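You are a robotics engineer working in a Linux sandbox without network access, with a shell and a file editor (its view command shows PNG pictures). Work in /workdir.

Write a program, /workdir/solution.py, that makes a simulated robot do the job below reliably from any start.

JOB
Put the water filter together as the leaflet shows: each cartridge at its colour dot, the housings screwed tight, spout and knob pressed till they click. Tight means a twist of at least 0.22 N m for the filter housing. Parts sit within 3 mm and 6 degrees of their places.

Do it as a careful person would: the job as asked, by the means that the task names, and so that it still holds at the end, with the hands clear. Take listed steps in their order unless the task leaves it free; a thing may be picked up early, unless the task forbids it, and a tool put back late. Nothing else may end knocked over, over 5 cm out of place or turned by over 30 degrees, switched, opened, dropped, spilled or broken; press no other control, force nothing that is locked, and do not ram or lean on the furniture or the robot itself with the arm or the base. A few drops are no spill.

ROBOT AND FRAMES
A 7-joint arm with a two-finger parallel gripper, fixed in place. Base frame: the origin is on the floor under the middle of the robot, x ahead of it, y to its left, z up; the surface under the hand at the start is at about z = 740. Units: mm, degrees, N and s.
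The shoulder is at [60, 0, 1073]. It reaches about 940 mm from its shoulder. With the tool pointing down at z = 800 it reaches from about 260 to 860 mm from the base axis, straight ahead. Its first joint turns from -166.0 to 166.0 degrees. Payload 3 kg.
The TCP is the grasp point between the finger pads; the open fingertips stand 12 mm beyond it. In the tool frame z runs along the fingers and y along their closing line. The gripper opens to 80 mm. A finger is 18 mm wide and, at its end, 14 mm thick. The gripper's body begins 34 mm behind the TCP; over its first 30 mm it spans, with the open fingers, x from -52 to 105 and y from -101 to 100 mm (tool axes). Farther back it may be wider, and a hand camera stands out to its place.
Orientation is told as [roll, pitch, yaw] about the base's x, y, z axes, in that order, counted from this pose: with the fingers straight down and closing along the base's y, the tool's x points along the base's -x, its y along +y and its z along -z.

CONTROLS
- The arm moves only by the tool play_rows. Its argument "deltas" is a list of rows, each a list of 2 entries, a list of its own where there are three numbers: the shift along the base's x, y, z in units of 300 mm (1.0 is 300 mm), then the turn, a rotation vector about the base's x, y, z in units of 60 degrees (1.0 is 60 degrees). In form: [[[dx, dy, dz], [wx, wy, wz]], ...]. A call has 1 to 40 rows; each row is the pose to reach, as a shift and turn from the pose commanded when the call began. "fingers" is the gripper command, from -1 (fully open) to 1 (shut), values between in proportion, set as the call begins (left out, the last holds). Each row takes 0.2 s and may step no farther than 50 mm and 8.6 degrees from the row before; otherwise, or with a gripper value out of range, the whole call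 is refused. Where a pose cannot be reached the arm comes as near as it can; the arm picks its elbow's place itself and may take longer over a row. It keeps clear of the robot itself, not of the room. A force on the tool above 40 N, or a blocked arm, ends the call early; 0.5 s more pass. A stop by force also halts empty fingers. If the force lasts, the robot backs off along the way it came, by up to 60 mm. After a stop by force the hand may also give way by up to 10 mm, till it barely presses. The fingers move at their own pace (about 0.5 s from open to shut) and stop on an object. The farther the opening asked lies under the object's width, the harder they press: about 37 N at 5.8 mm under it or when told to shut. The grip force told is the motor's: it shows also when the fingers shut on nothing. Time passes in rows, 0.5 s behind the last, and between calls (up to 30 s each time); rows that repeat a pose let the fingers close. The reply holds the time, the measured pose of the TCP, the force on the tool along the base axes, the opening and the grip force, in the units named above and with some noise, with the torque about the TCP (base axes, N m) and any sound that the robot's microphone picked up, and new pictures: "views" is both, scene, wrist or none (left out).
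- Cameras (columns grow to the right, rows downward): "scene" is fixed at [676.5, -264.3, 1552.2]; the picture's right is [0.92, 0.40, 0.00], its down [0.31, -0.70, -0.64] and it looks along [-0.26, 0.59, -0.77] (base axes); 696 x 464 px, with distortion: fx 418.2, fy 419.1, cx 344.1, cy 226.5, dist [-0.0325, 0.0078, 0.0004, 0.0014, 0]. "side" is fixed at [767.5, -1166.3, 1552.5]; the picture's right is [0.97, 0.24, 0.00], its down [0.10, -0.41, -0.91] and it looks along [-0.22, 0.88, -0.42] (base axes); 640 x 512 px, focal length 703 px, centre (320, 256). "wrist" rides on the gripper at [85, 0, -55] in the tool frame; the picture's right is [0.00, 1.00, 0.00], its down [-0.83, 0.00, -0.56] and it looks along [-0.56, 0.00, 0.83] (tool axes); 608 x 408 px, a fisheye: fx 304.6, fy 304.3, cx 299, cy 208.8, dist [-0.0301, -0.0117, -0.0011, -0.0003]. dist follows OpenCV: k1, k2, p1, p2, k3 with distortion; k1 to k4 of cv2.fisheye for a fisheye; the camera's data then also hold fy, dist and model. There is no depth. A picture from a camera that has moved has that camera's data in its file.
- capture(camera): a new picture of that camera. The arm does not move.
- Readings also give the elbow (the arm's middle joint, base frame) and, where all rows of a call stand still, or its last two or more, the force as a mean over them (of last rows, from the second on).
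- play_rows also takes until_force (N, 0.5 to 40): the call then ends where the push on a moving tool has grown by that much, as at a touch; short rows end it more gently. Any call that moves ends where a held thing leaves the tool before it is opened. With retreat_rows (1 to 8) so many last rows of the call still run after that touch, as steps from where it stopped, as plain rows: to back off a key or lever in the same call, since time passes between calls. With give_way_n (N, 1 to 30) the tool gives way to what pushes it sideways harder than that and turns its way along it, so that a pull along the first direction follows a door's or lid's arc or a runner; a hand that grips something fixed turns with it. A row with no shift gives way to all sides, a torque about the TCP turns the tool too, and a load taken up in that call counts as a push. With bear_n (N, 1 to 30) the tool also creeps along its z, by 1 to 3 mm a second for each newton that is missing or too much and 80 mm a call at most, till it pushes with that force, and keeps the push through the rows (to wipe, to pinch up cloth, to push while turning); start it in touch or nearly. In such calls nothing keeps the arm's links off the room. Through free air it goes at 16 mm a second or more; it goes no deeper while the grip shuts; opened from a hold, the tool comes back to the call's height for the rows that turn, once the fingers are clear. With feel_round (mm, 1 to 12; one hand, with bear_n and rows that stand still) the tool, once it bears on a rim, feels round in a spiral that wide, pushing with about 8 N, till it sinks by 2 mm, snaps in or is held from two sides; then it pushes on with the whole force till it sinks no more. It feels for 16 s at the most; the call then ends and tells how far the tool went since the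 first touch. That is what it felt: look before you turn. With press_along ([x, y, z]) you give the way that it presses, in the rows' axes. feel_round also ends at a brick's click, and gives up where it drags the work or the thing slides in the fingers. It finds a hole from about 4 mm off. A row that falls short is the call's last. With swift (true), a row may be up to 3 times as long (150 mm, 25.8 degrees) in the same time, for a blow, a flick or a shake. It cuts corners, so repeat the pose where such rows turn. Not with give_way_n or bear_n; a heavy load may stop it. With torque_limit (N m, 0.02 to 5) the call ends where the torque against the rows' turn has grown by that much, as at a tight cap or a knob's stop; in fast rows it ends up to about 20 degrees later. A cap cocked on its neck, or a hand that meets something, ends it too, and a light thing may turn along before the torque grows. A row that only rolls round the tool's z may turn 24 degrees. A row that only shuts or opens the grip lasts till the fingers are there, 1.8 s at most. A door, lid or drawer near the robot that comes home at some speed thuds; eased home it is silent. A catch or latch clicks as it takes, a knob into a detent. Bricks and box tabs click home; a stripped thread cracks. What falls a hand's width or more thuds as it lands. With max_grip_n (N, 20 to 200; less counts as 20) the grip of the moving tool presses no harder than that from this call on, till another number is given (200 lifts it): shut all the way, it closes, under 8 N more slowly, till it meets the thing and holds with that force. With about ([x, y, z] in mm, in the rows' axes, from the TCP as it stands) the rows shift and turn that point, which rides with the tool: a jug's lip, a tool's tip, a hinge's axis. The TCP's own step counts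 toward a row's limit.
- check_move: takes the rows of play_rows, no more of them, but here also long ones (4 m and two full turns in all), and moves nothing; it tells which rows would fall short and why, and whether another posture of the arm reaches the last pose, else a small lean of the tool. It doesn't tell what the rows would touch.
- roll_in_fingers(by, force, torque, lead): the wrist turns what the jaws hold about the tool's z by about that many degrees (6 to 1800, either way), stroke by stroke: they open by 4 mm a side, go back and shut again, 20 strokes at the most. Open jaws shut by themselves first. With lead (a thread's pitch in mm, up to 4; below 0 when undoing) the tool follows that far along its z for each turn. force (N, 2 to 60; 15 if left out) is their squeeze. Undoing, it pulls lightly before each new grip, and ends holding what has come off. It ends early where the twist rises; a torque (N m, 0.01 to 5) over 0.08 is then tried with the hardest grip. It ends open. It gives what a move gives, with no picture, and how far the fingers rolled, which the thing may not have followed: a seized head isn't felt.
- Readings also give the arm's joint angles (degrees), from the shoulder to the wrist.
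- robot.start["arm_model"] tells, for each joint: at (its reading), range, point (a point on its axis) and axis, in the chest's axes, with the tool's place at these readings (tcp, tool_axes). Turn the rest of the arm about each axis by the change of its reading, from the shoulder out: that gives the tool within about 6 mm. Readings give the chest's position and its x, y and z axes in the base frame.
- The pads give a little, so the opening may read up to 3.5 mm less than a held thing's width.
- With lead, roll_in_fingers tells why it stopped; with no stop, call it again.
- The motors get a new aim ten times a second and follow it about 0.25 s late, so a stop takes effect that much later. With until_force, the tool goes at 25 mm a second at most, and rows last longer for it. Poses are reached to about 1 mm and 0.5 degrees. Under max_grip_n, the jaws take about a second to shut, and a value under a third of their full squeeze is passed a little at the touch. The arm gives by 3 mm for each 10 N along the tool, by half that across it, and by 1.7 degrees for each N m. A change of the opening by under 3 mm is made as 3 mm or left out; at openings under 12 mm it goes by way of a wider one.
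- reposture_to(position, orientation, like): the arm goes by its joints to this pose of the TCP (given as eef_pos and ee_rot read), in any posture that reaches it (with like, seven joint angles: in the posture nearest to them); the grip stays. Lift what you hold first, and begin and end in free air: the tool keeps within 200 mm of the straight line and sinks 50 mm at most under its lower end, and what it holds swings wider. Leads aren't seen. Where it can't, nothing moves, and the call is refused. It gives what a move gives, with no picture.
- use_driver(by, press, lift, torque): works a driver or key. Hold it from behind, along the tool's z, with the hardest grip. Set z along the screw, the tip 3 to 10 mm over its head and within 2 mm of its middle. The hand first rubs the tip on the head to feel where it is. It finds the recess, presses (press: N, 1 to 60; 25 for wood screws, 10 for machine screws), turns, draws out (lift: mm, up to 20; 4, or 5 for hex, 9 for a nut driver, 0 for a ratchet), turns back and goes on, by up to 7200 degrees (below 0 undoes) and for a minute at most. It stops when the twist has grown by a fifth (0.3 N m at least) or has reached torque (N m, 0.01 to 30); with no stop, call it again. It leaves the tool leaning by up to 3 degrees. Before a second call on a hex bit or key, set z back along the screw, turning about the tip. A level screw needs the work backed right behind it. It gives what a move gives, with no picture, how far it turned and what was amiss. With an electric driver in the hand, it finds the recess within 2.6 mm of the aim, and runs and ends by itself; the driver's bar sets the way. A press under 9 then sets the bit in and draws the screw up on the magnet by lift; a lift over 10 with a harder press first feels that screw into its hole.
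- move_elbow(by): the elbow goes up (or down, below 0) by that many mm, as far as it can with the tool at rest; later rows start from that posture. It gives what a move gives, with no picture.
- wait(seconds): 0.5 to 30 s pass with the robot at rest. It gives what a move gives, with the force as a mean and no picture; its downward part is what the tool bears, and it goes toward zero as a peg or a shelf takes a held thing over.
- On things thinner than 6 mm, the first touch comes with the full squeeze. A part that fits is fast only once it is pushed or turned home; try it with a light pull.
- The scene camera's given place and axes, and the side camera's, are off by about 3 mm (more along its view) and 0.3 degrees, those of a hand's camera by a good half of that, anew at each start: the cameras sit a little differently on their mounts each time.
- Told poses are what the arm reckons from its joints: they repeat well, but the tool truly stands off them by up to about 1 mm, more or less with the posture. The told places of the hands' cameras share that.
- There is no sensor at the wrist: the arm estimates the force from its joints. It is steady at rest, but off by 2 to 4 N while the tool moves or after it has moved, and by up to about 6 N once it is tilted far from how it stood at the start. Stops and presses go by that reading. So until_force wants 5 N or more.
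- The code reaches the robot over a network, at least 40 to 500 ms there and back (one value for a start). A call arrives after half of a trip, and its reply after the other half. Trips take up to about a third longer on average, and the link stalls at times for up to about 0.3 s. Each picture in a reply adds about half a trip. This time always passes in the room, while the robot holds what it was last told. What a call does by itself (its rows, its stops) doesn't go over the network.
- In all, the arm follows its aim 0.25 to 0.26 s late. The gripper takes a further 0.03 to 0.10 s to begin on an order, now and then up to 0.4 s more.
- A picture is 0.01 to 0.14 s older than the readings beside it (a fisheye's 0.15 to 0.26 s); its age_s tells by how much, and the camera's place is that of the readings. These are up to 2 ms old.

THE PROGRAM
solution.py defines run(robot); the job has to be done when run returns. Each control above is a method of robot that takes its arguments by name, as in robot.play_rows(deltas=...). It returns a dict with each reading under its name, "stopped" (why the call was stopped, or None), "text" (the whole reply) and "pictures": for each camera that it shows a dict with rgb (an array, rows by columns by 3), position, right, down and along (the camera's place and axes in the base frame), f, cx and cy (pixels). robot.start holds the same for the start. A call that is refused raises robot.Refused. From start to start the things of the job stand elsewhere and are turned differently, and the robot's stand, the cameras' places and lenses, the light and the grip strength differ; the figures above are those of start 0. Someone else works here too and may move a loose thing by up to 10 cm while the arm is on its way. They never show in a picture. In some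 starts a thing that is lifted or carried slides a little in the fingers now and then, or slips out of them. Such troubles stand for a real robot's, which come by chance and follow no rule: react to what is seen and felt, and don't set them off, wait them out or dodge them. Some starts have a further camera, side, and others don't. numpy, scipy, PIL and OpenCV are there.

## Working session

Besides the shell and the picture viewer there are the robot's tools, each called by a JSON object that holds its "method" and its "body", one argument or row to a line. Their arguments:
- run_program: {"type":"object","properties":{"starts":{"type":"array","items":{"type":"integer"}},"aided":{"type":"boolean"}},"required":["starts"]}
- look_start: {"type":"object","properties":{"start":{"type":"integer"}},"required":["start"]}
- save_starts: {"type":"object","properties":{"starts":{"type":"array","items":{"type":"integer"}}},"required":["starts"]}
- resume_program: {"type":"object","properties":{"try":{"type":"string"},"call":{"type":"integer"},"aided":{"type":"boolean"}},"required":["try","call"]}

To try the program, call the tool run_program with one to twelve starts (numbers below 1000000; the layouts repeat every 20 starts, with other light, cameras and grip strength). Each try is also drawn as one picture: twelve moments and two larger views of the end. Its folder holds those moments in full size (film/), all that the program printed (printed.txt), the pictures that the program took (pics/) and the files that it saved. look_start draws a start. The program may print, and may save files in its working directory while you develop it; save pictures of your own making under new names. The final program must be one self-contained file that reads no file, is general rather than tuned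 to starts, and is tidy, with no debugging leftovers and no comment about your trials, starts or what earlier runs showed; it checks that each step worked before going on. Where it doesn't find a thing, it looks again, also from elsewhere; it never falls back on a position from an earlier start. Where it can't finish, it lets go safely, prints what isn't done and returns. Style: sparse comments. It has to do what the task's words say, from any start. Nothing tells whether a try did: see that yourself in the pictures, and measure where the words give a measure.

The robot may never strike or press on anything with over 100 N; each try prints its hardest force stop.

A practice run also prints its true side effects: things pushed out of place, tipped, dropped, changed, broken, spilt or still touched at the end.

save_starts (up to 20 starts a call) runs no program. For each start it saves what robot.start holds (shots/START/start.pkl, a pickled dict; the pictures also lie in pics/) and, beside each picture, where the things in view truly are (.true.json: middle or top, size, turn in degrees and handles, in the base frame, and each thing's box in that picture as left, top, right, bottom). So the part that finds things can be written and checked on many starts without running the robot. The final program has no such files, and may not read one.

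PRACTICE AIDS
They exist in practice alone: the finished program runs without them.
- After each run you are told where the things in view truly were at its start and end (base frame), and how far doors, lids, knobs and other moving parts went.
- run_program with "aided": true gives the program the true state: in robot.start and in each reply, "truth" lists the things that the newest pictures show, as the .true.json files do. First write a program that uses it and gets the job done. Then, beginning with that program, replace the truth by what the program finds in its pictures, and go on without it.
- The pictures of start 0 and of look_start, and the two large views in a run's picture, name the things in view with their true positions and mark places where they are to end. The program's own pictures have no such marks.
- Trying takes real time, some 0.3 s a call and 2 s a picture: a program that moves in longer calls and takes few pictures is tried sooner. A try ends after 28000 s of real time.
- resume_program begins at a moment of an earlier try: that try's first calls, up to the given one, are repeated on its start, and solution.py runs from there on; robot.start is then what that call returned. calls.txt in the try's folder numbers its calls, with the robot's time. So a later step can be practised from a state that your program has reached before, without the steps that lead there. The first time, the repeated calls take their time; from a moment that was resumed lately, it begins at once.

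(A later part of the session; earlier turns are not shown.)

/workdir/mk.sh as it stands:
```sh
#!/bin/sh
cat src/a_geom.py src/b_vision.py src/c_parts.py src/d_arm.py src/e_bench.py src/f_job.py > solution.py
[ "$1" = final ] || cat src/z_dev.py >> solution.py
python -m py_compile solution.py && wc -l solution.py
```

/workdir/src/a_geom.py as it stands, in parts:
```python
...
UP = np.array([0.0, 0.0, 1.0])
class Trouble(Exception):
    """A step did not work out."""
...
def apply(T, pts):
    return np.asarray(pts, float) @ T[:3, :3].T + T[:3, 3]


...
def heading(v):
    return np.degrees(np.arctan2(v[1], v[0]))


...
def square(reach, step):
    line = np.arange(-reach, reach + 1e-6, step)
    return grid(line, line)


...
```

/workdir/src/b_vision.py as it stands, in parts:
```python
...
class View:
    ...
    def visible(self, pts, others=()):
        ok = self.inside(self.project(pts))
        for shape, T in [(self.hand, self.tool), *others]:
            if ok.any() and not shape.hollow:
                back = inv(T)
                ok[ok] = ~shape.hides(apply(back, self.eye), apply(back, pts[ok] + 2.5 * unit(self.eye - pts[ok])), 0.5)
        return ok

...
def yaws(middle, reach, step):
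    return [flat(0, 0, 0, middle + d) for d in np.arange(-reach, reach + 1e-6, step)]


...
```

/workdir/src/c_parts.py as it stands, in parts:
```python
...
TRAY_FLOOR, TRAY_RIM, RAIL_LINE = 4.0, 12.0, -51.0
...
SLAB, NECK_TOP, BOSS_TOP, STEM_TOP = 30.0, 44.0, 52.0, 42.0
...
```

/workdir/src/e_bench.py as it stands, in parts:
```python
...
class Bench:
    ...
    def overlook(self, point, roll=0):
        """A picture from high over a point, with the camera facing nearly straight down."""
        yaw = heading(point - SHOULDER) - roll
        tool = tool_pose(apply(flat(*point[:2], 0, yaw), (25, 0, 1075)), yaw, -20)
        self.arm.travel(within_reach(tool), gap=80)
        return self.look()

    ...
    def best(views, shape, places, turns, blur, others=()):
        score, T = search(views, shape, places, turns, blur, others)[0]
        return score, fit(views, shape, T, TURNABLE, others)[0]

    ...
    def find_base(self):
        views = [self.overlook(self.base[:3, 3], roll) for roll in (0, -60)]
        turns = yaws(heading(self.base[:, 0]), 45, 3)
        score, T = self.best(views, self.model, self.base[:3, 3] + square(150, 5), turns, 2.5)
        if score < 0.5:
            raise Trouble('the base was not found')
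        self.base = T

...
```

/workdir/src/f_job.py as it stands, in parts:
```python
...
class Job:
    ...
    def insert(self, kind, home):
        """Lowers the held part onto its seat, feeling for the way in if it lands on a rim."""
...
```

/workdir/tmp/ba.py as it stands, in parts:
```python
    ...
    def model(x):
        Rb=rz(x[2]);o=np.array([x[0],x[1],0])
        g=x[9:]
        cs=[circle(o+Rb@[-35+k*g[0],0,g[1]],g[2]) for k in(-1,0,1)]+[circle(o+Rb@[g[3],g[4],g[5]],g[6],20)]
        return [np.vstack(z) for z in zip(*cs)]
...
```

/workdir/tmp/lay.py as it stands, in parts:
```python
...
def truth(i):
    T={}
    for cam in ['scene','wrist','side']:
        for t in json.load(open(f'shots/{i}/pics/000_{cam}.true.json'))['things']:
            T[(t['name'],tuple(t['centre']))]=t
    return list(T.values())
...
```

```bash
cd /workdir; cat src/c_parts.py src/d_arm.py
```

```text
# ---------------------------------------------------------------- the kit

TABLE = 740.0
TRAY_FLOOR, TRAY_RIM, RAIL_LINE = 4.0, 12.0, -51.0
HOLDER = (105.0, -52.0, 6.0)
# Places on the filter's base: from the middle of its foot, x along it, y to its back.
SLAB, NECK_TOP, BOSS_TOP, STEM_TOP = 30.0, 44.0, 52.0, 42.0
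NECKS = ((-125.0, 0.0), (-35.0, 0.0), (55.0, 0.0))
BOSS, STEM = (135.1, 20.25), (143.1, -26.65)
DOTS = [(x - 35, -50, 15) for x, _ in NECKS]


def cartridge(cue, colour):
    body = lathe([(17.5, 0), (18.5, 1), (18.5, 98.5), (17, 100)])
    return Shape([(body, cue)], [((0, 0, 100), 6.0, 0, 'light')], colour, circle(12, 100, 5))


def tray(length, width, rails=()):
    corners = square(1, 2) * (length / 2 - 16, width / 2 - 16, 0)
    rim, wall = (Convex(np.vstack([c + circle(r, z - d, 16) for c in corners for d in (0, 1)]))
                 for r, z in ((16, TRAY_RIM), (11, TRAY_RIM - 1.5)))
    bars = [(Convex(grid((-124, 124), (y - 3, y + 3), (TRAY_RIM - 0.5, TRAY_RIM))), 'light') for y in rails]
    bulk = np.vstack([solid.column() for solid in (rim, wall, *(bar for bar, _ in bars))])
    spots = square(1, 1) * (length / 2 - 20, width / 2 - 20, 0) + TRAY_FLOOR * UP
    return Shape([(Convex(rim.verts - UP), 'blue'), *bars], (), 'slate', spots, hollow=True, bulk=bulk)


GOOSENECK = [(0, 0, 54), *[(27 - 27 * np.cos(a), 0, 131 + 27 * np.sin(a)) for a in np.linspace(0, np.pi, 7)], (54, 0, 114)]
SHEET = grid(np.linspace(-205, 205, 30), np.linspace(0, 1, 30)) @ [(1, 0, 0), (0, 134, 274), (0, 0, 0)]
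SHAPES = {
    'seal': Shape([(lathe([(27.5, 0), (28, 0.5), (28, 3.5), (27.5, 4)]), 'dark')], [((0, 0, 4), 24, 4, 'dark')],
                  'black', circle(26, 3, 8), hollow=True),
    'sediment cartridge': cartridge('any', 'white'),
    'carbon cartridge': cartridge('dark', 'black'),
    'mineral cartridge': cartridge('orange', 'orange'),
    'cap': Shape([(lathe([(21.6, 0), (21.6, 10.6), (20.1, 12.2)]), 'green')], (), 'green', circle(13, 12, 5)),
    'housing': Shape([(lathe([(28.4, 0), (28.4, 18)]), 'blue'), (lathe([(27.3, 17), (26.6, 117), (21.5, 122.5)]), 'any')],
                     (), 'blue', circle(14, 122, 5)),
    'knob': Shape([(lathe([(12.4, 0), (12.4, 17.5), (11.2, 19)]), 'blue')], (), 'deep blue', circle(6, 19, 5)),
    'trim ring': Shape([(lathe([(17.8, 0), (17.8, 7.8), (14.2, 12)]), None)], [((0, 0, 12), 11.6, 0, 'light')],
                       'grey', circle(13, 12, 6)),
    'spout': Shape([(lathe([(13, 16), (13, 46), (5, 54)]), 'any'),
                    *[(pipe(a, b, 5), 'any') for a, b in zip(GOOSENECK, GOOSENECK[1:])]]),
    'cartridge tray': tray(288, 228, (RAIL_LINE - 18, RAIL_LINE + 18)),
    'housing tray': tray(288, 197),
    'leaflet': Shape([(Convex(np.vstack([SHEET, SHEET + (0, 1, 0)])), 'any')], hollow=True, bulk=SHEET),
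}
CARTRIDGES = ('sediment cartridge', 'carbon cartridge', 'mineral cartridge')
PACKED = {'cartridge tray': (*CARTRIDGES, 'cap', 'seal'), 'housing tray': ('housing', 'spout', 'knob', 'trim ring')}

# width between the pads, opening on the way down, grip point and lean in the part's axes,
# height of its foot where it meets its seat and where it is home, least likeness that counts as seen
Part = namedtuple('Part', 'count width opening grip lean entry home sure')
PARTS = {
    'seal': Part(3, 4.5, 16, (0, 26, 11), 0, NECK_TOP, SLAB, 0.55),
    **{kind: Part(1, 37, 52, (0, 0, 85), 0, 54, SLAB, 0.55) for kind in CARTRIDGES},
    'cap': Part(3, 43.2, 52, (0, 0, 15), 0, 130, 121, 0.6),
    'housing': Part(3, 55, 67, (0, 0, 108), 0, 133, 40, 0.5),
    'knob': Part(1, 25.2, 35, (0, 0, 16), 0, STEM_TOP, 30.5, 0.6),
    'trim ring': Part(1, 35, 44, (0, 0, 15), 8, BOSS_TOP, SLAB, 0.65),
    'spout': Part(1, 10.1, 26, (1.8, 0, 138), 15, BOSS_TOP, 36, 0.35),
}
SCREWED_HOME = 34.0


def assembly(fitted):
    """The filter's base with the parts (kind, pose on the base) that are on it."""
    def taken(xy, *kinds):
        return any(kind in kinds and norm(T[:2, 3] - xy) < 10 for kind, T in fitted)

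    solids = [(Convex(grid((-170, 170), (-50, 50), (0, SLAB - 0.5))), None),
              (lathe([(11, SLAB), (11, BOSS_TOP)], (*BOSS, 0)), None)]
    solids += [(lathe([(23, SLAB), (23, NECK_TOP)], (*xy, 0)), None) for xy in NECKS]
    holes = [((*xy, NECK_TOP), 19.9, 0, 'light') for xy in NECKS if not taken(xy, 'housing', *CARTRIDGES)]
    if not taken(BOSS, 'spout'):
        holes.append(((*BOSS, BOSS_TOP), 6.4, 0, 'light'))
    if not taken(STEM, 'knob'):
        solids.append((lathe([(3.4, SLAB), (3.4, STEM_TOP - 1.5), (2.2, STEM_TOP)], (*STEM, 0)), 'orange'))
    for kind, T in fitted:
        if kind == 'housing' or not taken(T[:2, 3], 'housing'):
            firm = kind in ('seal', 'housing', 'knob')
            solids += [(Convex(apply(T, solid.verts)), cue if firm else None) for solid, cue in SHAPES[kind].solids]
    return Shape(solids, holes)


def hand_boxes(gap):
    """The fingers, the body, the camera and the wrist as (low corner, high corner) in the tool's axes."""
    g = gap / 2
    boxes = [((-w, w), sorted((s * g, s * (g + t))), zs) for s in (1, -1) for w, t, zs in ((9, 14, (-12, 12)), (12, 28, (-34, -12)))]
    boxes += [((-31, 31), (-101, 101), (-105, -34)), ((-52, -30), (-21, 21), (-80, -38)),
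              ((30, 105), (-25, 25), (-85, -34)), ((-52, 52), (-52, 52), (-300, -105))]
    return np.array(boxes, float).transpose(0, 2, 1)


def hand_shape(gap):
    return Shape([(Convex(grid(*(box + [[-0.7], [0.7]]).T)), None) for box in hand_boxes(gap)[:5]], bulk=())


# ---------------------------------------------------------------- the arm

SHOULDER = np.array([60.0, 0.0, 1073.0])
TRAVEL = 1000.0
STILL = ((0, 0, 0), (0, 0, 0))


def roll_needed(T):
    """The last joint's angle at a pose, with the elbow upright."""
    return wrap(heading(T[:3, 3] - SHOULDER) - heading(T[:3, 1]) + 135) - 45


def overreach(T):
    """By how much the wrist would be too far from the shoulder."""
    flange = T[:3, 3] - 207 * T[:3, 2] - SHOULDER
    return norm(flange - 88 * unit(flange - (flange @ T[:3, 2]) * T[:3, 2])) - 703


def within_reach(T):
    while overreach(T) > 0:
        T = pose(5 * unit((SHOULDER - T[:3, 3]) * (1, 1, 0))) @ T
    return T


def at_height(T, z):
    return raised(T, z - T[2, 3])


class Arm:
    def __init__(self, robot):
        self.robot, self.reply = robot, robot.start
        self.clicked = False

    @property
    def pose(self):
        turn = Rotation.from_euler('xyz', self.reply['ee_rot'], degrees=True).as_rotvec(degrees=True)
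        return pose(self.reply['eef_pos'], turn) @ pose(turn=(0, 180, 0))

    @property
    def gap(self):
        return self.reply['finger_gap']

    @property
    def roll(self):
        return self.reply['joint angles'][6]

    def rows(self, steps, gap=None, **options):
        """Plays (shift, turn) steps, in mm and degrees from where the tool is; tells whether they all ran."""
        if gap is not None:
            options['fingers'] = 1 - gap / 40
        deltas = [[(np.array(d) / 300).tolist(), (np.array(w) / 60).tolist()] for d, w in steps]
        self.reply = self.robot.play_rows(deltas=deltas, **options)
        self.clicked |= any(sound in str(self.reply.get('heard')) for sound in ('snap', 'click'))
        return not self.reply['stopped']

    def fingers(self, gap):
        self.rows([STILL] * (6 if gap == 0 else 3), gap=gap, max_grip_n=60)

    def move(self, goal, step=45, spin=0.0, **options):
        """A straight move with eased ends; spin is the part of the turn that is made about the vertical."""
        start = self.pose
        shift = goal[:3, 3] - start[:3, 3]
        rest = rotvec(flat(0, 0, 0, -spin) @ goal @ inv(start))
        count = int(np.ceil(max(norm(shift) / step, (abs(spin) + norm(rest)) / 8, 1)))
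        speed = np.r_[0.33, 0.67, np.ones(count - 2), 0.67, 0.33] if count > 2 else np.ones(count)
        shares = np.cumsum(speed) / speed.sum()
        for part in np.array_split(shares, np.ceil(max(len(shares) / 38, abs(spin) / 150))):
            now = self.pose
            steps = [(start[:3, 3] + s * shift - now[:3, 3],
                      rotvec(flat(0, 0, 0, s * spin) @ pose(turn=s * rest) @ start @ inv(now))) for s in part]
            if not self.rows(steps + steps[-1:], **options):
                return False
        return True

    def rise(self, z):
        return z - self.pose[2, 3] < 3 or self.move(within_reach(at_height(self.pose, z)), step=35)

    def travel(self, goal, **options):
        """Up, then across above everything, turning the way that the wrist allows."""
        if not self.rise(min(goal[2, 3], TRAVEL + 70)):
            raise Trouble('the way up was cut short')
        now = self.pose
        spin = heading(goal[:3, 1]) - heading(now[:3, 1])
        swing = wrap(heading(goal[:3, 3] - SHOULDER) - heading(now[:3, 3] - SHOULDER))
        wanted = swing + self.roll - roll_needed(goal)
        if not self.move(goal, spin=wanted + wrap(spin - wanted), **options):
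            raise Trouble('the way across was cut short')

    def feel(self, goal, step=20, force=8, **options):
        """A slow move that ends at a touch; tells whether it got there."""
        for _ in range(4):
            before = self.pose[:3, 3]
            if self.move(goal, step, until_force=force, **options):
                return True
            if norm(self.pose[:3, 3] - before) < 2:
                break
        return norm(self.pose[:3, 3] - goal[:3, 3]) < 1

    def descend(self, goal, **options):
        if not self.feel(goal, **options):
            raise Trouble('the hand met something on the way down')

    def settle(self, goal, tip=(0, 0, 0)):
        """Takes out the small error that a move leaves at a point of the tool."""
        for _ in range(3):
            if norm((apply(goal, tip) - apply(self.pose, tip))[:2]) > 0.25:
                self.move(goal, step=2)

    def press(self, force, rows=7, **options):
        self.rows([STILL] * rows, bear_n=force, press_along=[0, 0, -1], **options)

    def twist(self, angle, rate, **options):
        """Turns clockwise; tells whether the twist limit ended it."""
        count = int(np.ceil(angle / rate))
        steps = [((0, 0, 0), (0, 0, -angle * k / count)) for k in range(1, count + 1)]
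        return not self.rows(steps + steps[-1:], **options)
```

```bash
cd /workdir; cat src/e_bench.py src/f_job.py src/z_dev.py
```

```text
# ---------------------------------------------------------------- what stands where

UPRIGHT = (2, 2, 0.3, 0, 0, 0)
TURNABLE = (2, 2, 0, 0, 0, 2)


class Bench:
    """Finds the things on the table and keeps track of them."""

    def __init__(self, arm):
        self.arm = arm
        self.white, self.mount = None, np.zeros(6)
        self.base, self.fitted, self.model = None, [], assembly([])
        self.fixed, self.loose = {}, {kind: [] for kind in PARTS}
        self.middle = {}

    def look(self):
        self.arm.rows([STILL], views='wrist')
        view = View(self.arm.reply['pictures']['wrist'], self.arm.pose, hand_shape(self.arm.gap), self.white)
        return view.mounted(self.mount)

    def overlook(self, point, roll=0):
        """A picture from high over a point, with the camera facing nearly straight down."""
        yaw = heading(point - SHOULDER) - roll
        tool = tool_pose(apply(flat(*point[:2], 0, yaw), (25, 0, 1075)), yaw, -20)
        self.arm.travel(within_reach(tool), gap=80)
        return self.look()

    def add(self, kind, T):
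        self.fitted.append((kind, inv(self.base) @ T))
        self.model = assembly(self.fitted)

    def missing(self, kind):
        return PARTS[kind].count - sum(kind == other for other, _ in self.fitted)

    def others(self, skip=None):
        things = [(SHAPES[kind], T) for kind, poses in self.loose.items() for T in poses]
        things += [(SHAPES[kind], T) for kind, T in self.fixed.items()]
        things += [] if self.base is None else [(self.model, self.base)]
        return [(shape, T) for shape, T in things if T is not skip]

    def grounded(self, places, kind):
        """Puts places on the surface that a part would stand on there."""
        places = places * (1, 1, 0) + TABLE * UP
        for name in PACKED:
            local = np.abs(apply(inv(self.fixed[name]), places))
            places[(local[:, :2] < SHAPES[name].verts[:, :2].max(0)).all(1), 2] = TABLE + TRAY_FLOOR
        if kind == 'seal':
            local = np.abs(apply(inv(self.fixed['cartridge tray']), places) - (0, RAIL_LINE, 0))
            places[(local[:, :2] < (124, 17)).all(1), 2] = TABLE + TRAY_RIM
        places[(np.abs(apply(inv(self.base), places))[:, :2] < (170, 50)).all(1), 2] = TABLE + SLAB
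        return places

    def survey(self):
        views = self.sweep()
        self.white = np.median([view.white for view in views], axis=0)
        self.calibrate()
        for view in views:
            view.mounted(self.mount)
        places = apply(self.base, square(170, 7) + (60, 200, 0))
        turns = yaws(heading(self.base[:, 0]), 36, 3)
        self.fixed['leaflet'] = self.best(views, SHAPES['leaflet'], places, turns, 3)[1]
        for name in PACKED:
            self.find_tray(name, views)
        for name in PACKED:
            self.scan(name)

    def sweep(self):
        """Looks over the whole table for the two trays and the base between them."""
        places = square(860, 5) + (*SHOULDER[:2], TABLE + TRAY_FLOOR)
        places = places[(abs(norm((places - SHOULDER)[:, :2], axis=1) - 540) < 320) & (places[:, 0] > -150)]
        views = []
        for bearings, radius in (((55, 15, -25), 515), ((-45, -5, 35, 75), 580)):
            views += [self.overlook(apply(flat(*SHOULDER, bearing), (radius, 0, 0))) for bearing in bearings]
            hits = {name: self.distinct(search(views, SHAPES[kind], places), 3, PARTS[kind].sure)
                    for name, kind in (('cartridge tray', 'cap'), ('housing tray', 'housing'))}
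            if all(hits.values()):
                self.middle = {name: np.mean([T[:3, 3] for _, T in found], 0) for name, found in hits.items()}
                left, right = self.middle.values()
                turns = [turn for flip in (0, 180) for turn in yaws(heading(right - left) + flip, 42, 3)]
                between = (left + right) / 2 - TRAY_FLOOR * UP + square(156, 6)
                score, T = self.best(views, self.model, between, turns, 2.5)
                if score > 0.7:
                    self.base = T
                    return views
        raise Trouble('the base and its parts were not found')

    @staticmethod
    def best(views, shape, places, turns, blur, others=()):
        score, T = search(views, shape, places, turns, blur, others)[0]
        return score, fit(views, shape, T, TURNABLE, others)[0]

    @staticmethod
    def distinct(hits, count, least):
        kept = []
        for score, T in hits:
            if score > least and len(kept) < count and all(apart(T, U) > 20 for _, U in kept):
                kept.append((score, T))
        return kept

    def calibrate(self):
        """Views of the base from several sides tell how the camera sits on the hand; one of them shows the dots."""
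        views = []
        for z, turns in ((TRAVEL, (90, 0, -90)), (875, (-90, 0, 90))):
            for turn in turns:
                tool = self.base @ tool_pose((-20, -40 * (turn == 0), z - TABLE), 90 + turn)
                if views and self.arm.pose[2, 3] > z + 10:
                    self.arm.descend(tool)
                else:
                    self.arm.travel(tool)
                views.append(self.look())

        def state(x):
            return [view.mounted(x[:6]) for view in views], self.base @ flat(x[6], x[7], 0, x[8])

        x, support = align(state, self.model, (2, 2, 2, 0.3, 0.3, 0.3, 5, 5, 2), (10, 6, 4, 3, 2, 1.5))
        if support < 0.6:
            raise Trouble('the views of the base do not agree')
        self.mount, self.base = x[:6], state(x)[1]
        r, b, v = (tone.mean(1) for tone in views[4].tones(np.array([apply(self.base, dot + grid((-2, 0, 2))) for dot in DOTS])))
        merit = {'sediment cartridge': v, 'carbon cartridge': -v, 'mineral cartridge': 2 * (r - b)}
        self.order = max(permutations(CARTRIDGES), key=lambda order: sum(merit[kind][k] for k, kind in enumerate(order)))

    def find_tray(self, name, views):
        places = self.middle[name] * (1, 1, 0) + TABLE * UP + square(150, 6)
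        self.fixed[name] = self.best(views, SHAPES[name], places, yaws(90, 90, 4), 2.5)[1]
        ends = [attitude(self.fixed[name]) @ flat(0, 0, 0, flip) for flip in (0, 180)]
        self.fixed[name] = self.best(views, SHAPES[name], self.fixed[name][:3, 3] + square(3, 1), ends, 1.5)[1]
        self.middle[name] = self.fixed[name][:3, 3]

    def scan(self, name, spot=None):
        """Looks for all that is left of a tray's parts, on it, round it and round a further spot."""
        spots = [self.middle[name]] + ([] if spot is None else [spot])
        views = []
        for rolls in ((0, -90), (70, -150)):
            views += [self.overlook(point, roll) for point in spots for roll in rolls]
            self.find_tray(name, views)
            places = np.unique(np.vstack([point // 3 * 3 * (1, 1, 0) + square(240, 3) for point in spots]), axis=0)
            self.loose.update({kind: [] for kind in PACKED[name]})
            for kind in PACKED[name]:
                if self.missing(kind):
                    self.loose[kind] = self.find(kind, views, places)
            if all(len(self.loose[kind]) == self.missing(kind) for kind in PACKED[name]):
                return

    def find(self, kind, views, places):
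        shape, part, others = SHAPES[kind], PARTS[kind], self.others()
        if kind == 'spout':
            holders = [apply(self.fixed['housing tray'] @ flat(0, 0, 0, flip), HOLDER) for flip in (0, 180)]
            score, T = self.best(views, shape, np.vstack([p + square(6, 2) for p in holders]), yaws(0, 180, 6), 1.5, others)
            return [T] if score > part.sure else []
        rated = []
        for score, T in self.distinct(search(views, shape, self.grounded(places, kind), others=others), 10, part.sure - 0.1):
            T, support = fit(views, shape, T, UPRIGHT, others, reaches=(3, 2, 1.5))
            neighbours = [U for poses in self.loose.values() for U in poses] + [self.base @ U for _, U in self.fitted]
            if support > 0.4 and all(apart(T, U) > 25 for U in neighbours):
                rated.append(((likeness(views, shape, T, np.zeros((1, 3)), 1.5, others)[0] + support) / 2, T))
        return [T for _, T in self.distinct(sorted(rated, key=lambda hit: -hit[0]), self.missing(kind), part.sure)]

    def refind(self, view, kind, T, reach=4):
        """The exact pose of a part that stands about where it stood, else None."""
        shape, others = SHAPES[kind], self.others(T)
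        step = min(1.5, 2 / view.scale(T[:3, 3] + shape.height * UP))
        score, U = search([view], shape, T[:3, 3] + square(reach, step), [attitude(T)], 2, others)[0]
        if score < PARTS[kind].sure:
            return None
        return fit([view], shape, U, TURNABLE if kind == 'spout' else UPRIGHT, others)[0]

    def unchanged(self, view):
        """Whether the loose parts that show well near the hand are still in their places."""
        for kind, poses in self.loose.items():
            for T in poses:
                if apart(T, view.tool) < 200 and view.visible(apply(T, SHAPES[kind].verts[::3]), self.others(T)).mean() > 0.8:
                    if self.refind(view, kind, T) is None:
                        return False
        return True

    def follow_base(self, view, held=()):
        """Refines the base's pose; tells whether it is still about where it was."""
        others = [*self.others(self.base), *held]
        turns = yaws(heading(self.base[:, 0]), 1, 1)
        score, T = search([view], self.model, self.base[:3, 3] + square(4, 1), turns, 2, others)[0]
        T, support = fit([view], self.model, T, (2, 2, 0, 0, 0, 0.5), others)
        if score > 0.45 and support > 0.4:
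            self.base = T
        return self.base is T

    def find_base(self):
        views = [self.overlook(self.base[:3, 3], roll) for roll in (0, -60)]
        turns = yaws(heading(self.base[:, 0]), 45, 3)
        score, T = self.best(views, self.model, self.base[:3, 3] + square(150, 5), turns, 2.5)
        if score < 0.5:
            raise Trouble('the base was not found')
        self.base = T

    def roomiest(self, tools, gap, skip=None):
        """Of some poses of the tool the one that keeps the hand best clear of everything, with an easy wrist."""
        points = np.vstack([apply(T, shape.bulk) for shape, T in self.others(skip)])
        points = points[norm(points[:, :2] - tools[0][:2, 3], axis=1) < 220]
        low, high = hand_boxes(gap).transpose(1, 0, 2)[:, :, None]

        def cost(tool):
            local = apply(inv(tool), points)
            out = np.maximum(low - local, local - high)
            room = (norm(out.clip(0), axis=2) + out.max(2).clip(max=0)).min(1, initial=100)
            roll = roll_needed(tool)
            awkward = 0.05 * (roll / 90) ** 2 + max(0, abs(roll + 45) - 135) + max(0, overreach(tool))
            return np.exp(-room / 4).sum() + awkward

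        return min(tools, key=cost)


# ---------------------------------------------------------------- the work

HOVER = 40.0
CLEAR = 925.0
TIGHT = 0.32


class Job:
    def __init__(self, robot):
        self.arm = Arm(robot)
        self.bench = Bench(self.arm)
        self.held = None

    def grips(self, kind, T):
        part = PARTS[kind]
        if kind == 'spout':
            return [T @ tool_pose(part.grip, 180, part.lean)]
        x, y, z = part.grip
        z = max(z, 12.6) if T[2, 3] < TABLE + TRAY_RIM - 2 else z
        return [flat(*T[:3, 3], yaw) @ tool_pose((x, side * y, z), 0, part.lean)
                for yaw in range(0, 360, 5) for side in ((1, -1) if y else (1,))]

    def pick(self, kind):
        """Takes the nearest part of a kind; self.held becomes its pose in the tool's axes."""
        arm, bench, part, shape = self.arm, self.bench, PARTS[kind], SHAPES[kind]
        name = next(name for name, kinds in PACKED.items() if kind in kinds)
        for _ in range(4):
            if bench.loose[kind]:
                T = min(bench.loose[kind], key=lambda T: apart(T, pose(SHOULDER)))
                tool = bench.roomiest(self.grips(kind, T), part.opening, T)
                arm.travel(within_reach(at_height(tool, TRAVEL)), gap=80)
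                if bench.unchanged(bench.look()):
                    arm.descend(raised(tool, max(0, shape.height - part.grip[2]) + 35), gap=part.opening)
                    seen = bench.refind(bench.look(), kind, T, 6)
                    if seen is not None:
                        break
            bench.scan(name)
        else:
            raise Trouble(f'no {kind} was found')
        tool = seen @ inv(T) @ tool if kind == 'spout' else pose(seen[:3, 3] - T[:3, 3]) @ tool
        arm.descend(raised(tool, max(0, shape.height - part.grip[2]) + 16))
        arm.descend(tool, step=4)
        arm.settle(tool)
        arm.fingers(0)
        if abs(arm.gap - part.width) > 3:
            raise Trouble(f'the fingers did not get the {kind}')
        bench.loose[kind] = [U for U in bench.loose[kind] if U is not T]
        self.held = inv(arm.pose) @ (seen if kind == 'spout' else flat(*seen[:3, 3], heading(tool[:, 1]) - 90))
        if not arm.move(raised(arm.pose, 25), step=6):
            raise Trouble(f'the {kind} did not come up')

    def measure_held(self, view, kind):
        """Where the part sits in the fingers now."""
        shape, T = SHAPES[kind], view.tool @ self.held
        pivot = inv(self.held)[:3, 3]
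        seen, support = fit([view], shape, T, (1.5, 1, 1.5, 0.5, 1, 0.5 * (kind == 'spout')), pivot=pivot)
        if support < 0.45:
            raise Trouble(f'the {kind} does not sit well in the fingers')
        self.held = inv(view.tool) @ seen

    def bring(self, kind, xy):
        """Carries the held part to just over its seat; gives the tool's pose that has it home."""
        arm, bench, part = self.arm, self.bench, PARTS[kind]
        for _ in range(3):
            turns = (-90,) if kind == 'spout' else range(0, 360, 5)
            tools = [bench.base @ flat(*xy, part.home if kind != 'seal' else part.entry, turn) @ inv(self.held) for turn in turns]
            seat = inv(bench.base) @ bench.roomiest(tools, part.width + 8) @ self.held
            hover = at_height(seat, part.entry + HOVER)
            arm.travel(within_reach(at_height(bench.base @ seat @ inv(self.held), max(TRAVEL, CLEAR + part.grip[2]))))
            for _ in range(2):
                view = bench.look()
                self.measure_held(view, kind)
                if not bench.follow_base(view, [(SHAPES[kind], view.tool @ self.held)]):
                    break
                tool = bench.base @ hover @ inv(self.held)
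                if arm.pose[2, 3] - tool[2, 3] < 25:
                    seat = bench.base @ seat
                    if kind == 'cap':
                        seat = self.cartridge_top(view, xy, seat)
                    return seat @ inv(self.held)
                arm.descend(tool)
            bench.find_base()
        raise Trouble('the base could not be made out')

    def cartridge_top(self, view, xy, seat):
        """A cartridge may lean in its neck, so the cap goes where its top is seen."""
        kind, T = next((kind, T) for kind, T in self.bench.fitted if kind in CARTRIDGES and norm(T[:2, 3] - xy) < 10)
        T, support = fit([view], SHAPES[kind], self.bench.base @ T, (1, 1, 0.3, 1, 1, 0), [(SHAPES['cap'], view.tool @ self.held)])
        if support < 0.35:
            raise Trouble(f'the {kind} could not be made out')
        return pose((apply(T, (0, 0, 100)) - seat[:3, 3]) * (1, 1, 0)) @ seat

    def insert(self, kind, home):
        """Lowers the held part onto its seat, feeling for the way in if it lands on a rim."""
        arm, part = self.arm, PARTS[kind]
        start = raised(home, part.entry - part.home + 4 if kind != 'seal' else 6)
        arm.descend(start)
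        arm.settle(start, self.held[:3, 3])
        if kind == 'seal':
            arm.feel(raised(home, 1), step=1.5, force=6)
            return
        for _ in range(3):
            arm.feel(raised(home, 1), step=1.5, force=7)
            arm.press(6, rows=5)
            if arm.pose[2, 3] - home[2, 3] < min(6, part.entry - part.home - 3):
                return
            arm.press(10, feel_round=3)
        raise Trouble(f'the {kind} does not go onto its seat')

    def click_home(self):
        for force in (12, 18, 24, 29):
            if not self.arm.clicked:
                self.arm.press(force)

    def let_go(self, kind):
        self.arm.fingers(max(12, PARTS[kind].width + 8))
        self.held = None

    def push_down(self, kind, xy):
        """Presses a part that is on its seat home with the fingertips."""
        arm, bench, part, shape = self.arm, self.bench, PARTS[kind], SHAPES[kind]
        gap = 50 if kind == 'seal' else 0
        tools = [bench.base @ tool_pose((*xy, part.home + shape.height + 12), yaw) for yaw in range(0, 360, 5)]
        home = bench.roomiest(tools, gap)
        start = raised(home, part.entry - part.home + 8)
        arm.rise(start[2, 3] + 15)
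        arm.move(at_height(home, arm.pose[2, 3]), step=15, gap=gap)
        arm.descend(start)
        arm.settle(start)
        for force in (6, 14, 22, 29):
            arm.press(force)
            if force > 10 and arm.pose[2, 3] - home[2, 3] < 1.3:
                break
        arm.press(1, rows=4)

    def screw(self, xy):
        """Turns the held housing down its thread, stroke by stroke, till it is tight."""
        arm = self.arm
        for _ in range(7):
            if arm.twist(min(300, max(8, 95 - arm.roll)), 8, bear_n=6, torque_limit=TIGHT):
                return
            arm.press(1, rows=3)
            z = arm.pose[2, 3]
            arm.fingers(64)
            self.bench.follow_base(self.bench.look(), [(SHAPES['housing'], self.bench.base @ flat(*xy, 37))])
            back = arm.roll + 175
            tool = tool_pose((*apply(self.bench.base, (*xy, 0))[:2], z), heading(arm.pose[:, 1]) - 90 + back)
            arm.move(tool, spin=back)
            arm.settle(tool)
            arm.fingers(0)
        raise Trouble('the housing does not get tight')

    def inspect(self, kind, xy, z):
        """Looks at a seat from over it; gives the part's pose there, or None."""
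        arm, bench, shape = self.arm, self.bench, SHAPES[kind]
        arm.rise(TABLE + z + shape.height + 55)
        view = bench.look()
        seat = bench.base @ flat(*xy, z, -90)
        others = [(SHAPES[k], bench.base @ T) for k, T in bench.fitted if norm(T[:2, 3] - xy) > 10]
        places = seat[:3, 3] + grid((-1.5, 0, 1.5), (-1.5, 0, 1.5), np.arange(-3, 25))
        score, T = search([view], shape, places, [attitude(seat)], 2, others)[0]
        T, support = fit([view], shape, T, (1, 1, 1.5, 1, 1, 3 * (kind == 'spout')), others)
        return T if score > 0.3 and support > 0.3 else None

    def install(self, kind, xy):
        arm, bench, part = self.arm, self.bench, PARTS[kind]
        self.pick(kind)
        home = self.bring(kind, xy)
        arm.clicked = False
        self.insert(kind, home)
        if kind == 'housing':
            self.screw(xy)
        elif kind in ('knob', 'spout'):
            self.click_home()
        elif kind != 'seal':
            arm.press(14)
        if kind != 'seal':
            arm.press(1, rows=4)
        self.let_go(kind)
        if kind == 'seal':
            self.push_down(kind, xy)
        z = SCREWED_HOME if kind == 'housing' else part.home
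        T = self.inspect(kind, xy, z)
        if T is None:
            raise Trouble(f'the {kind} is not on its seat')
        bench.add(kind, bench.base @ flat(*xy, z, -90))

    def steps(self):
        yield from (('seal', xy) for xy in NECKS)
        yield from zip(self.bench.order, NECKS)
        yield from ((kind, xy) for kind in ('cap', 'housing') for xy in NECKS)
        yield from (('knob', STEM), ('trim ring', BOSS), ('spout', BOSS))


def run(robot):
    job = Job(robot)
    try:
        job.bench.survey()
        for kind, xy in job.steps():
            job.install(kind, xy)
        print('The water filter is put together.')
    except Trouble as trouble:
        print('Not finished:', trouble)
    job.arm.rise(TRAVEL + 50)


# ================================================================ development tracing
import pickle as _pickle, time as _time, traceback as _tb
_log = open('trace.txt', 'w', buffering=1)
_shots = []
_KIND = {'housing seal': 'seal', 'cartridge cap': 'cap', 'filter housing': 'housing', 'valve knob': 'knob', 'spout trim ring': 'trim ring', 'swivel spout': 'spout', 'water filter base': 'base'}
_state = {'calls': 0, 'job': None, 'truth': {}}
def _say(*a): print(*a, file=_log)
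def _p(T): return 'None' if T is None else '[%.1f %.1f %.1f|%.1f %.1f %.0f]' % (*T[:3, 3], *(T[:2, 2] * 57.3), heading(T[:, 0]))
def _name(shape): return next((k for k, s in SHAPES.items() if s is shape), 'base')
def _true(kind, T):
    c = []
    for t in _state['truth']:
        if _KIND.get(t['name'], t['name']) == kind:
            U = flat(*t['centre'], t['yaw'])
            U = U @ pose((0, -8, -27)) if kind == 'base' else U @ pose((0, 23.5, -82)) if kind == 'spout' else raised(U, -SHAPES[kind].height / 2)
            c.append((norm(U[:3, 3] - T[:3, 3]), (T[:3, 3] - U[:3, 3]).round(1).tolist(), t['tilt']))
    return 'err %s tilt %s' % min(c)[1:] if c else ''
def _wrap(owner, name, after):
    f = owner[name] if isinstance(owner, dict) else getattr(owner, name)
    def g(*a, **k):
        r = f(*a, **k)
        after(r, *a, **k)
        return r
    owner.__setitem__(name, g) if isinstance(owner, dict) else setattr(owner, name, g)
def _before(owner, name):
    f = getattr(owner, name)
    def g(s, *a, **k):
        _say('>>', name, *[x for x in a if isinstance(x, (str, tuple))], 'cpu', round(_time.process_time()))
        try: return f(s, *a, **k)
        except Trouble as t:
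            _say('!! trouble in', name, t); raise
    setattr(owner, name, g)
def _rows(ok, s, steps, gap=None, **o):
    r = s.reply; _state['calls'] += 1
    if r.get('truth'): _state['truth'] = r['truth']
    if 'views' in o:
        _shots.append((str(_state['calls']), r)); _say(_state['calls'], 'LOOK', len(_shots) - 1, r['eef_pos'], r['ee_rot']); return
    o = {k[:5]: v for k, v in o.items() if k not in ('press_along', 'max_grip_n')}
    _say(_state['calls'], r['time'], len(steps), o or '', '' if gap is None else f'g{gap}', r['eef_pos'], r['ee_rot'], 'F', r['ft_force'], 'M', r['moment'][2], 'gap', r['finger_gap'], r['grasp_force'], 'j7', r['joint angles'][6],
         *(['HEARD', r['heard']] if r.get('heard') else []), *(['STOP', r['stopped'][:90]] if r['stopped'] else []), *[l for l in r['text'].split('\n') if 'feel' in l or 'felt' in l or 'hardest' in l])
_wrap(Arm, 'rows', _rows)
_wrap(globals(), 'fit', lambda r, v, sh, T, *a, **k: _say('   fit', _name(sh), _p(r[0]), 'moved', _p(inv(T) @ r[0]), 'sup %.2f' % r[1], _true(_name(sh), r[0])))
_wrap(globals(), 'search', lambda r, v, sh, *a, **k: _say('   search', _name(sh), '%.2f' % r[0][0], _p(r[0][1])))
_wrap(Bench, 'calibrate', lambda r, s: _say('   mount', s.mount.round(2), _p(s.base), _true('base', s.base), s.order))
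_wrap(Bench, 'find', lambda r, s, kind, *a: _say('   FOUND', kind, [_true(kind, T) or _p(T) for T in r]))
_wrap(Job, 'inspect', lambda r, s, kind, xy, z: _say('   SEAT', kind, _p(None if r is None else inv(s.bench.base @ flat(*xy, z, -90)) @ r)))
_wrap(Job, '__init__', lambda r, s, robot: _state.update(job=s))
for _n in ('scan', 'find_base', 'calibrate'): _before(Bench, _n)
for _n in [n for n in vars(Job) if n[0] != '_' and n not in ('grips', 'steps', 'measure_held', 'cartridge_top')]: _before(Job, _n)
_run = run
def run(robot):
    try: _run(robot)
    except Exception:
        _say(_tb.format_exc()); raise
    finally:
        _pickle.dump(_shots, open('shots.pkl', 'wb'))
        print('cpu', round(_time.process_time()), 'looks', len(_shots))
```

{"method": "run_program", "body": {
  "starts": [17],
  "aided": true
}}

```text
start 17: the program ran to its end; ended at 49 s after 20 calls; force stops 0; side effects: none; picture: runs/020_start17/film.png
truly, at the start (base frame, mm): water filter base middle [423.0, -31.0, 767.0], turned -78.0 degrees; housing seal middle [306.0, 264.0, 754.0], turned -6.0 degrees; sediment cartridge middle [501.0, 370.0, 794.0], turned -6.0 degrees; cartridge cap middle [358.0, 325.0, 750.0], turned -6.0 degrees; housing seal middle [397.0, 255.0, 754.0], turned -6.0 degrees; carbon cartridge middle [318.0, 388.0, 794.0], turned -6.0 degrees; cartridge cap middle [450.0, 316.0, 750.0], turned -6.0 degrees; housing seal middle [489.0, 245.0, 754.0], turned -6.0 degrees; mineral cartridge middle [410.0, 379.0, 794.0], turned -6.0 degrees; cartridge cap middle [518.0, 309.0, 750.0], turned -6.0 degrees; spout trim ring middle [290.0, -385.0, 750.0], turned 0.0 degrees; filter housing middle [303.0, -292.0, 805.0], turned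 0.0 degrees; filter housing middle [395.0, -292.0, 805.0], turned 0.0 degrees; filter housing middle [487.0, -292.0, 805.0], turned 0.0 degrees; swivel spout middle [476.0, -390.0, 828.0], turned -90.0 degrees; valve knob middle [355.0, -385.0, 753.0], turned 0.0 degrees
truly, at the end (base frame, mm): water filter base middle [423.0, -31.0, 767.0], turned -78.0 degrees; housing seal middle [306.0, 264.0, 754.0], turned -6.0 degrees; sediment cartridge middle [501.0, 370.0, 794.0], turned -6.0 degrees; cartridge cap middle [358.0, 325.0, 750.0], turned -6.0 degrees; housing seal middle [397.0, 255.0, 754.0], turned -6.0 degrees; carbon cartridge middle [318.0, 388.0, 794.0], turned -6.0 degrees; cartridge cap middle [450.0, 316.0, 750.0], turned -6.0 degrees; housing seal middle [489.0, 245.0, 754.0], turned -6.0 degrees; mineral cartridge middle [410.0, 379.0, 794.0], turned -6.0 degrees; cartridge cap middle [518.0, 309.0, 750.0], turned -6.0 degrees; spout trim ring middle [290.0, -385.0, 750.0], turned 0.0 degrees; filter housing middle [303.0, -292.0, 805.0], turned 0.0 degrees; filter housing middle [395.0, -292.0, 805.0], turned 0.0 degrees; filter housing middle [487.0, -292.0, 805.0], turned 0.0 degrees; swivel spout middle [476.0, -390.0, 828.0], turned -90.0 degrees; valve knob middle [355.0, -385.0, 753.0], turned 0.0 degrees
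Not finished: the views of the base do not agree
cpu 4 looks 9
```

```bash
cd /workdir; cat runs/020_start17/trace.txt; cat tmp/show.py; python tmp/show.py runs/020_start17 3 0,0,608,408 0.8
```

```text
1 1.0 2   [437.3, -76.5, 1070.1] [-0.1, -0.1, 0.0] F [-1.0, 0.4, -1.3] M -0.04 gap 80.0 0.1 j7 -10.9
2 4.5 15  g80 [369.1, 442.2, 1075.3] [0.0, 20.0, 55.1] F [-0.7, -1.3, -0.7] M -0.07 gap 80.0 0.0 j7 4.9
3 LOOK 0 [369.3, 442.0, 1075.3] [0.0, 20.0, 55.0]
4 8.2 12  g80 [581.8, 139.9, 1074.5] [0.0, 19.9, 14.9] F [-1.0, 0.1, -0.8] M 0.02 gap 80.0 0.0 j7 1.9
5 LOOK 1 [581.8, 140.0, 1074.6] [0.0, 19.9, 15.0]
6 12.0 12  g80 [549.2, -228.4, 1075.1] [0.2, 20.3, -25.0] F [-0.4, 0.2, -1.8] M 0.0 gap 80.0 0.0 j7 -0.9
7 LOOK 2 [549.3, -228.0, 1075.2] [0.2, 20.2, -25.0]
   search cap 0.99 [450.0 315.0 744.0|0.0 0.0 0]
   search housing 0.77 [390.0 -295.0 744.0|0.0 0.0 0]
   search base 0.90 [338.7 -104.8 740.0|0.0 0.0 -122]
   fit base [337.9 -105.4 740.0|0.0 0.0 -123] moved [0.9 -0.3 0.0|0.0 0.0 -1] sup 0.62 err [-77.3, -72.8, 0.0] tilt 0
>> calibrate cpu 4
8 20.2 16   [348.9, -88.3, 1000.0] [-0.3, 0.2, 57.2] F [-0.5, 0.2, -0.1] M 0.03 gap 80.0 0.0 j7 -68.4
9 LOOK 3 [349.0, -88.4, 1000.1] [-0.3, 0.2, 57.1]
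10 26.0 15   [315.9, -67.6, 999.4] [0.2, -0.4, -32.4] F [-0.3, -0.1, -0.5] M -0.04 gap 80.0 0.0 j7 -26.5
11 LOOK 4 [315.9, -67.5, 999.4] [0.2, -0.4, -32.3]
12 30.3 15   [348.1, -88.3, 1000.5] [-0.1, 0.3, -123.0] F [-0.8, 0.9, -1.1] M 0.03 gap 80.0 0.1 j7 56.6
13 LOOK 5 [348.1, -88.3, 1000.5] [0.0, 0.3, -123.0]
14 36.9 10 {'until': 8}  [348.1, -88.6, 874.9] [0.0, -0.2, -123.0] F [-1.1, 0.0, 0.7] M 0.05 gap 80.0 0.0 j7 54.6
15 LOOK 6 [348.1, -88.6, 875.0] [0.0, -0.2, -123.0]
16 41.2 15   [315.8, -67.3, 875.1] [0.1, -0.2, -32.5] F [0.4, -0.3, -1.6] M 0.09 gap 80.0 0.0 j7 -31.3
17 LOOK 7 [315.8, -67.3, 875.1] [0.1, -0.2, -32.6]
18 45.5 15   [349.1, -88.1, 874.6] [-0.4, 0.3, 57.6] F [-0.8, 1.9, -1.1] M -0.04 gap 80.0 0.1 j7 -124.3
19 LOOK 8 [349.1, -88.1, 874.6] [-0.4, 0.3, 57.5]
!! trouble in calibrate the views of the base do not agree
20 48.8 9   [348.8, -88.0, 1050.7] [0.0, 0.3, 57.5] F [0.2, 0.6, -2.8] M -0.05 gap 80.0 0.0 j7 -118.9
import sys,pickle,cv2,numpy as np
run=sys.argv[1];cols=int(sys.argv[2]);box=[int(v) for v in sys.argv[3].split(',')];sc=float(sys.argv[4]);sel=sys.argv[5:]
s=[(t,r) for t,r in pickle.load(open(f'runs/{run}/shots.pkl','rb')) if r.get('pictures') and 'wrist' in r['pictures']]
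ims=[]
for k,(t,r) in enumerate(s):
    if sel and str(k) not in sel: continue
    im=cv2.resize(r['pictures']['wrist']['rgb'][box[1]:box[3],box[0]:box[2],::-1],None,fx=sc,fy=sc,interpolation=cv2.INTER_CUBIC)
    cv2.putText(im,f'{k} {t}',(3,14),0,.5,(0,0,255),1);ims.append(im)
while len(ims)%cols: ims.append(ims[0]*0)
cv2.imwrite('tmp/a.jpg',np.vstack([np.hstack(ims[k:k+cols]) for k in range(0,len(ims),cols)]),[1,92])Traceback (most recent call last):
  File "/workdir/tmp/show.py", line 3, in <module>
    s=[(t,r) for t,r in pickle.load(open(f'runs/{run}/shots.pkl','rb')) if r.get('pictures') and 'wrist' in r['pictures']]
                                    ~~~~^^^^^^^^^^^^^^^^^^^^^^^^^^^^^^
FileNotFoundError: [Errno 2] No such file or directory: 'runs/runs/020_start17/shots.pkl'
```

```bash
cd /workdir; python tmp/show.py 020_start17 3 0,0,608,408 0.8
```

```text
(no output)
```

View /workdir/tmp/a.jpg

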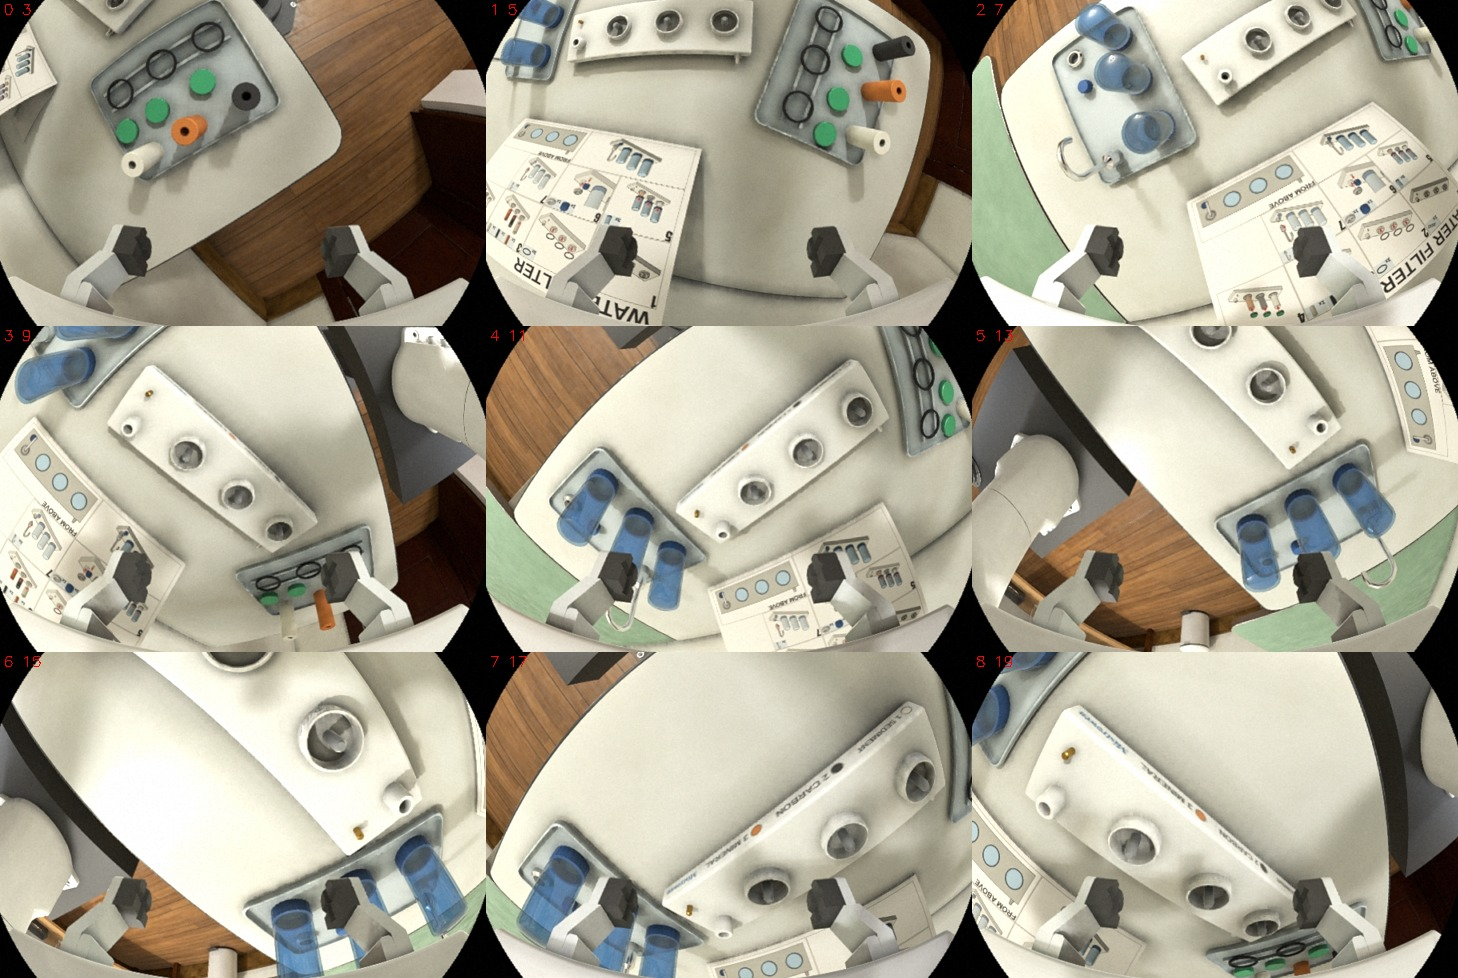

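```bash
cd /workdir; python - <<'E'
import re
p='src/e_bench.py';s=open(p).read()
s=s.replace('''                turns = [turn for flip in (0, 180) for turn in yaws(heading(right - left) + flip, 42, 3)]
                between = (left + right) / 2 - TRAY_FLOOR * UP + square(156, 6)
                score, T = self.best(views, self.model, between, turns, 2.5)
                if score > 0.7:
                    self.base = T
                    return views
        raise Trouble('the base and its parts were not found')
''','''                turns = [turn for flip in (0, 180) for turn in yaws(heading(right - left) + flip, 42, 3)]
                return views + self.find_base((left + right) / 2 - TRAY_FLOOR * UP, turns)
        raise Trouble('the trays of parts were not found')
''')
s=s.replace('''    def find_base(self):
        views = [self.overlook(self.base[:3, 3], roll) for roll in (0, -60)]
        turns = yaws(heading(self.base[:, 0]), 45, 3)
        score, T = self.best(views, self.model, self.base[:3, 3] + square(150, 5), turns, 2.5)
        if score < 0.5:
            raise Trouble('the base was not found')
        self.base = T
''','''    def find_base(self, point=None, turns=None):
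        if point is None:
            point, turns = self.base[:3, 3], yaws(heading(self.base[:, 0]), 45, 3)
        views = []
        for roll in (0, -70, 70):
            views.append(self.overlook(point, roll))
            score, T = self.best(views, self.model, point + square(156, 6), turns, 2.5)
            if score > 0.8 - 0.1 * len(views) and views[-1].visible(apply(T, self.model.verts[:8] + 2 * SLAB * UP)).mean() > 0.7:
                self.base = T
                return views
        raise Trouble('the base was not found')
''')
open(p,'w').write(s)
E
./mk.sh; python - <<'E'
import sys; sys.path.insert(0,'/workdir/tmp')
from lay import truth
import numpy as np
for i in range(20):
    t=truth(i)
    print(i,type(t), end=' ')
    break
E
cat tmp/lay.py | head -20
```

```text
1049 solution.py
0 <class 'list'> import json,numpy as np
def truth(i):
    T={}
    for cam in ['scene','wrist','side']:
        for t in json.load(open(f'shots/{i}/pics/000_{cam}.true.json'))['things']:
            T[(t['name'],tuple(t['centre']))]=t
    return list(T.values())
if __name__=='__main__':
  for i in range(20):
    T=truth(i)
    b=[t for t in T if t['name']=='water filter base'][0]
    a=np.radians(b['yaw']);R=np.array([[np.cos(a),np.sin(a)],[-np.sin(a),np.cos(a)]])
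    print(i,len(T),b['centre'],b['yaw'],b['size'],b['foot_top_z'], 'maxr',max(round(np.hypot(t['centre'][0]-60,t['centre'][1])) for t in T),'minr',min(round(np.hypot(t['centre'][0]-60,t['centre'][1])) for t in T))
    print('   ',' '.join(f"{t['name'].split()[0][:3]}{t['name'].split()[-1][:3]}{np.round(R@(np.array(t['centre'][:2])-b['centre'][:2])).astype(int).tolist()}/{t['yaw']-b['yaw']:.0f}" for t in sorted(T,key=lambda t:t['name']) if t is not b).replace(', ',','))
```

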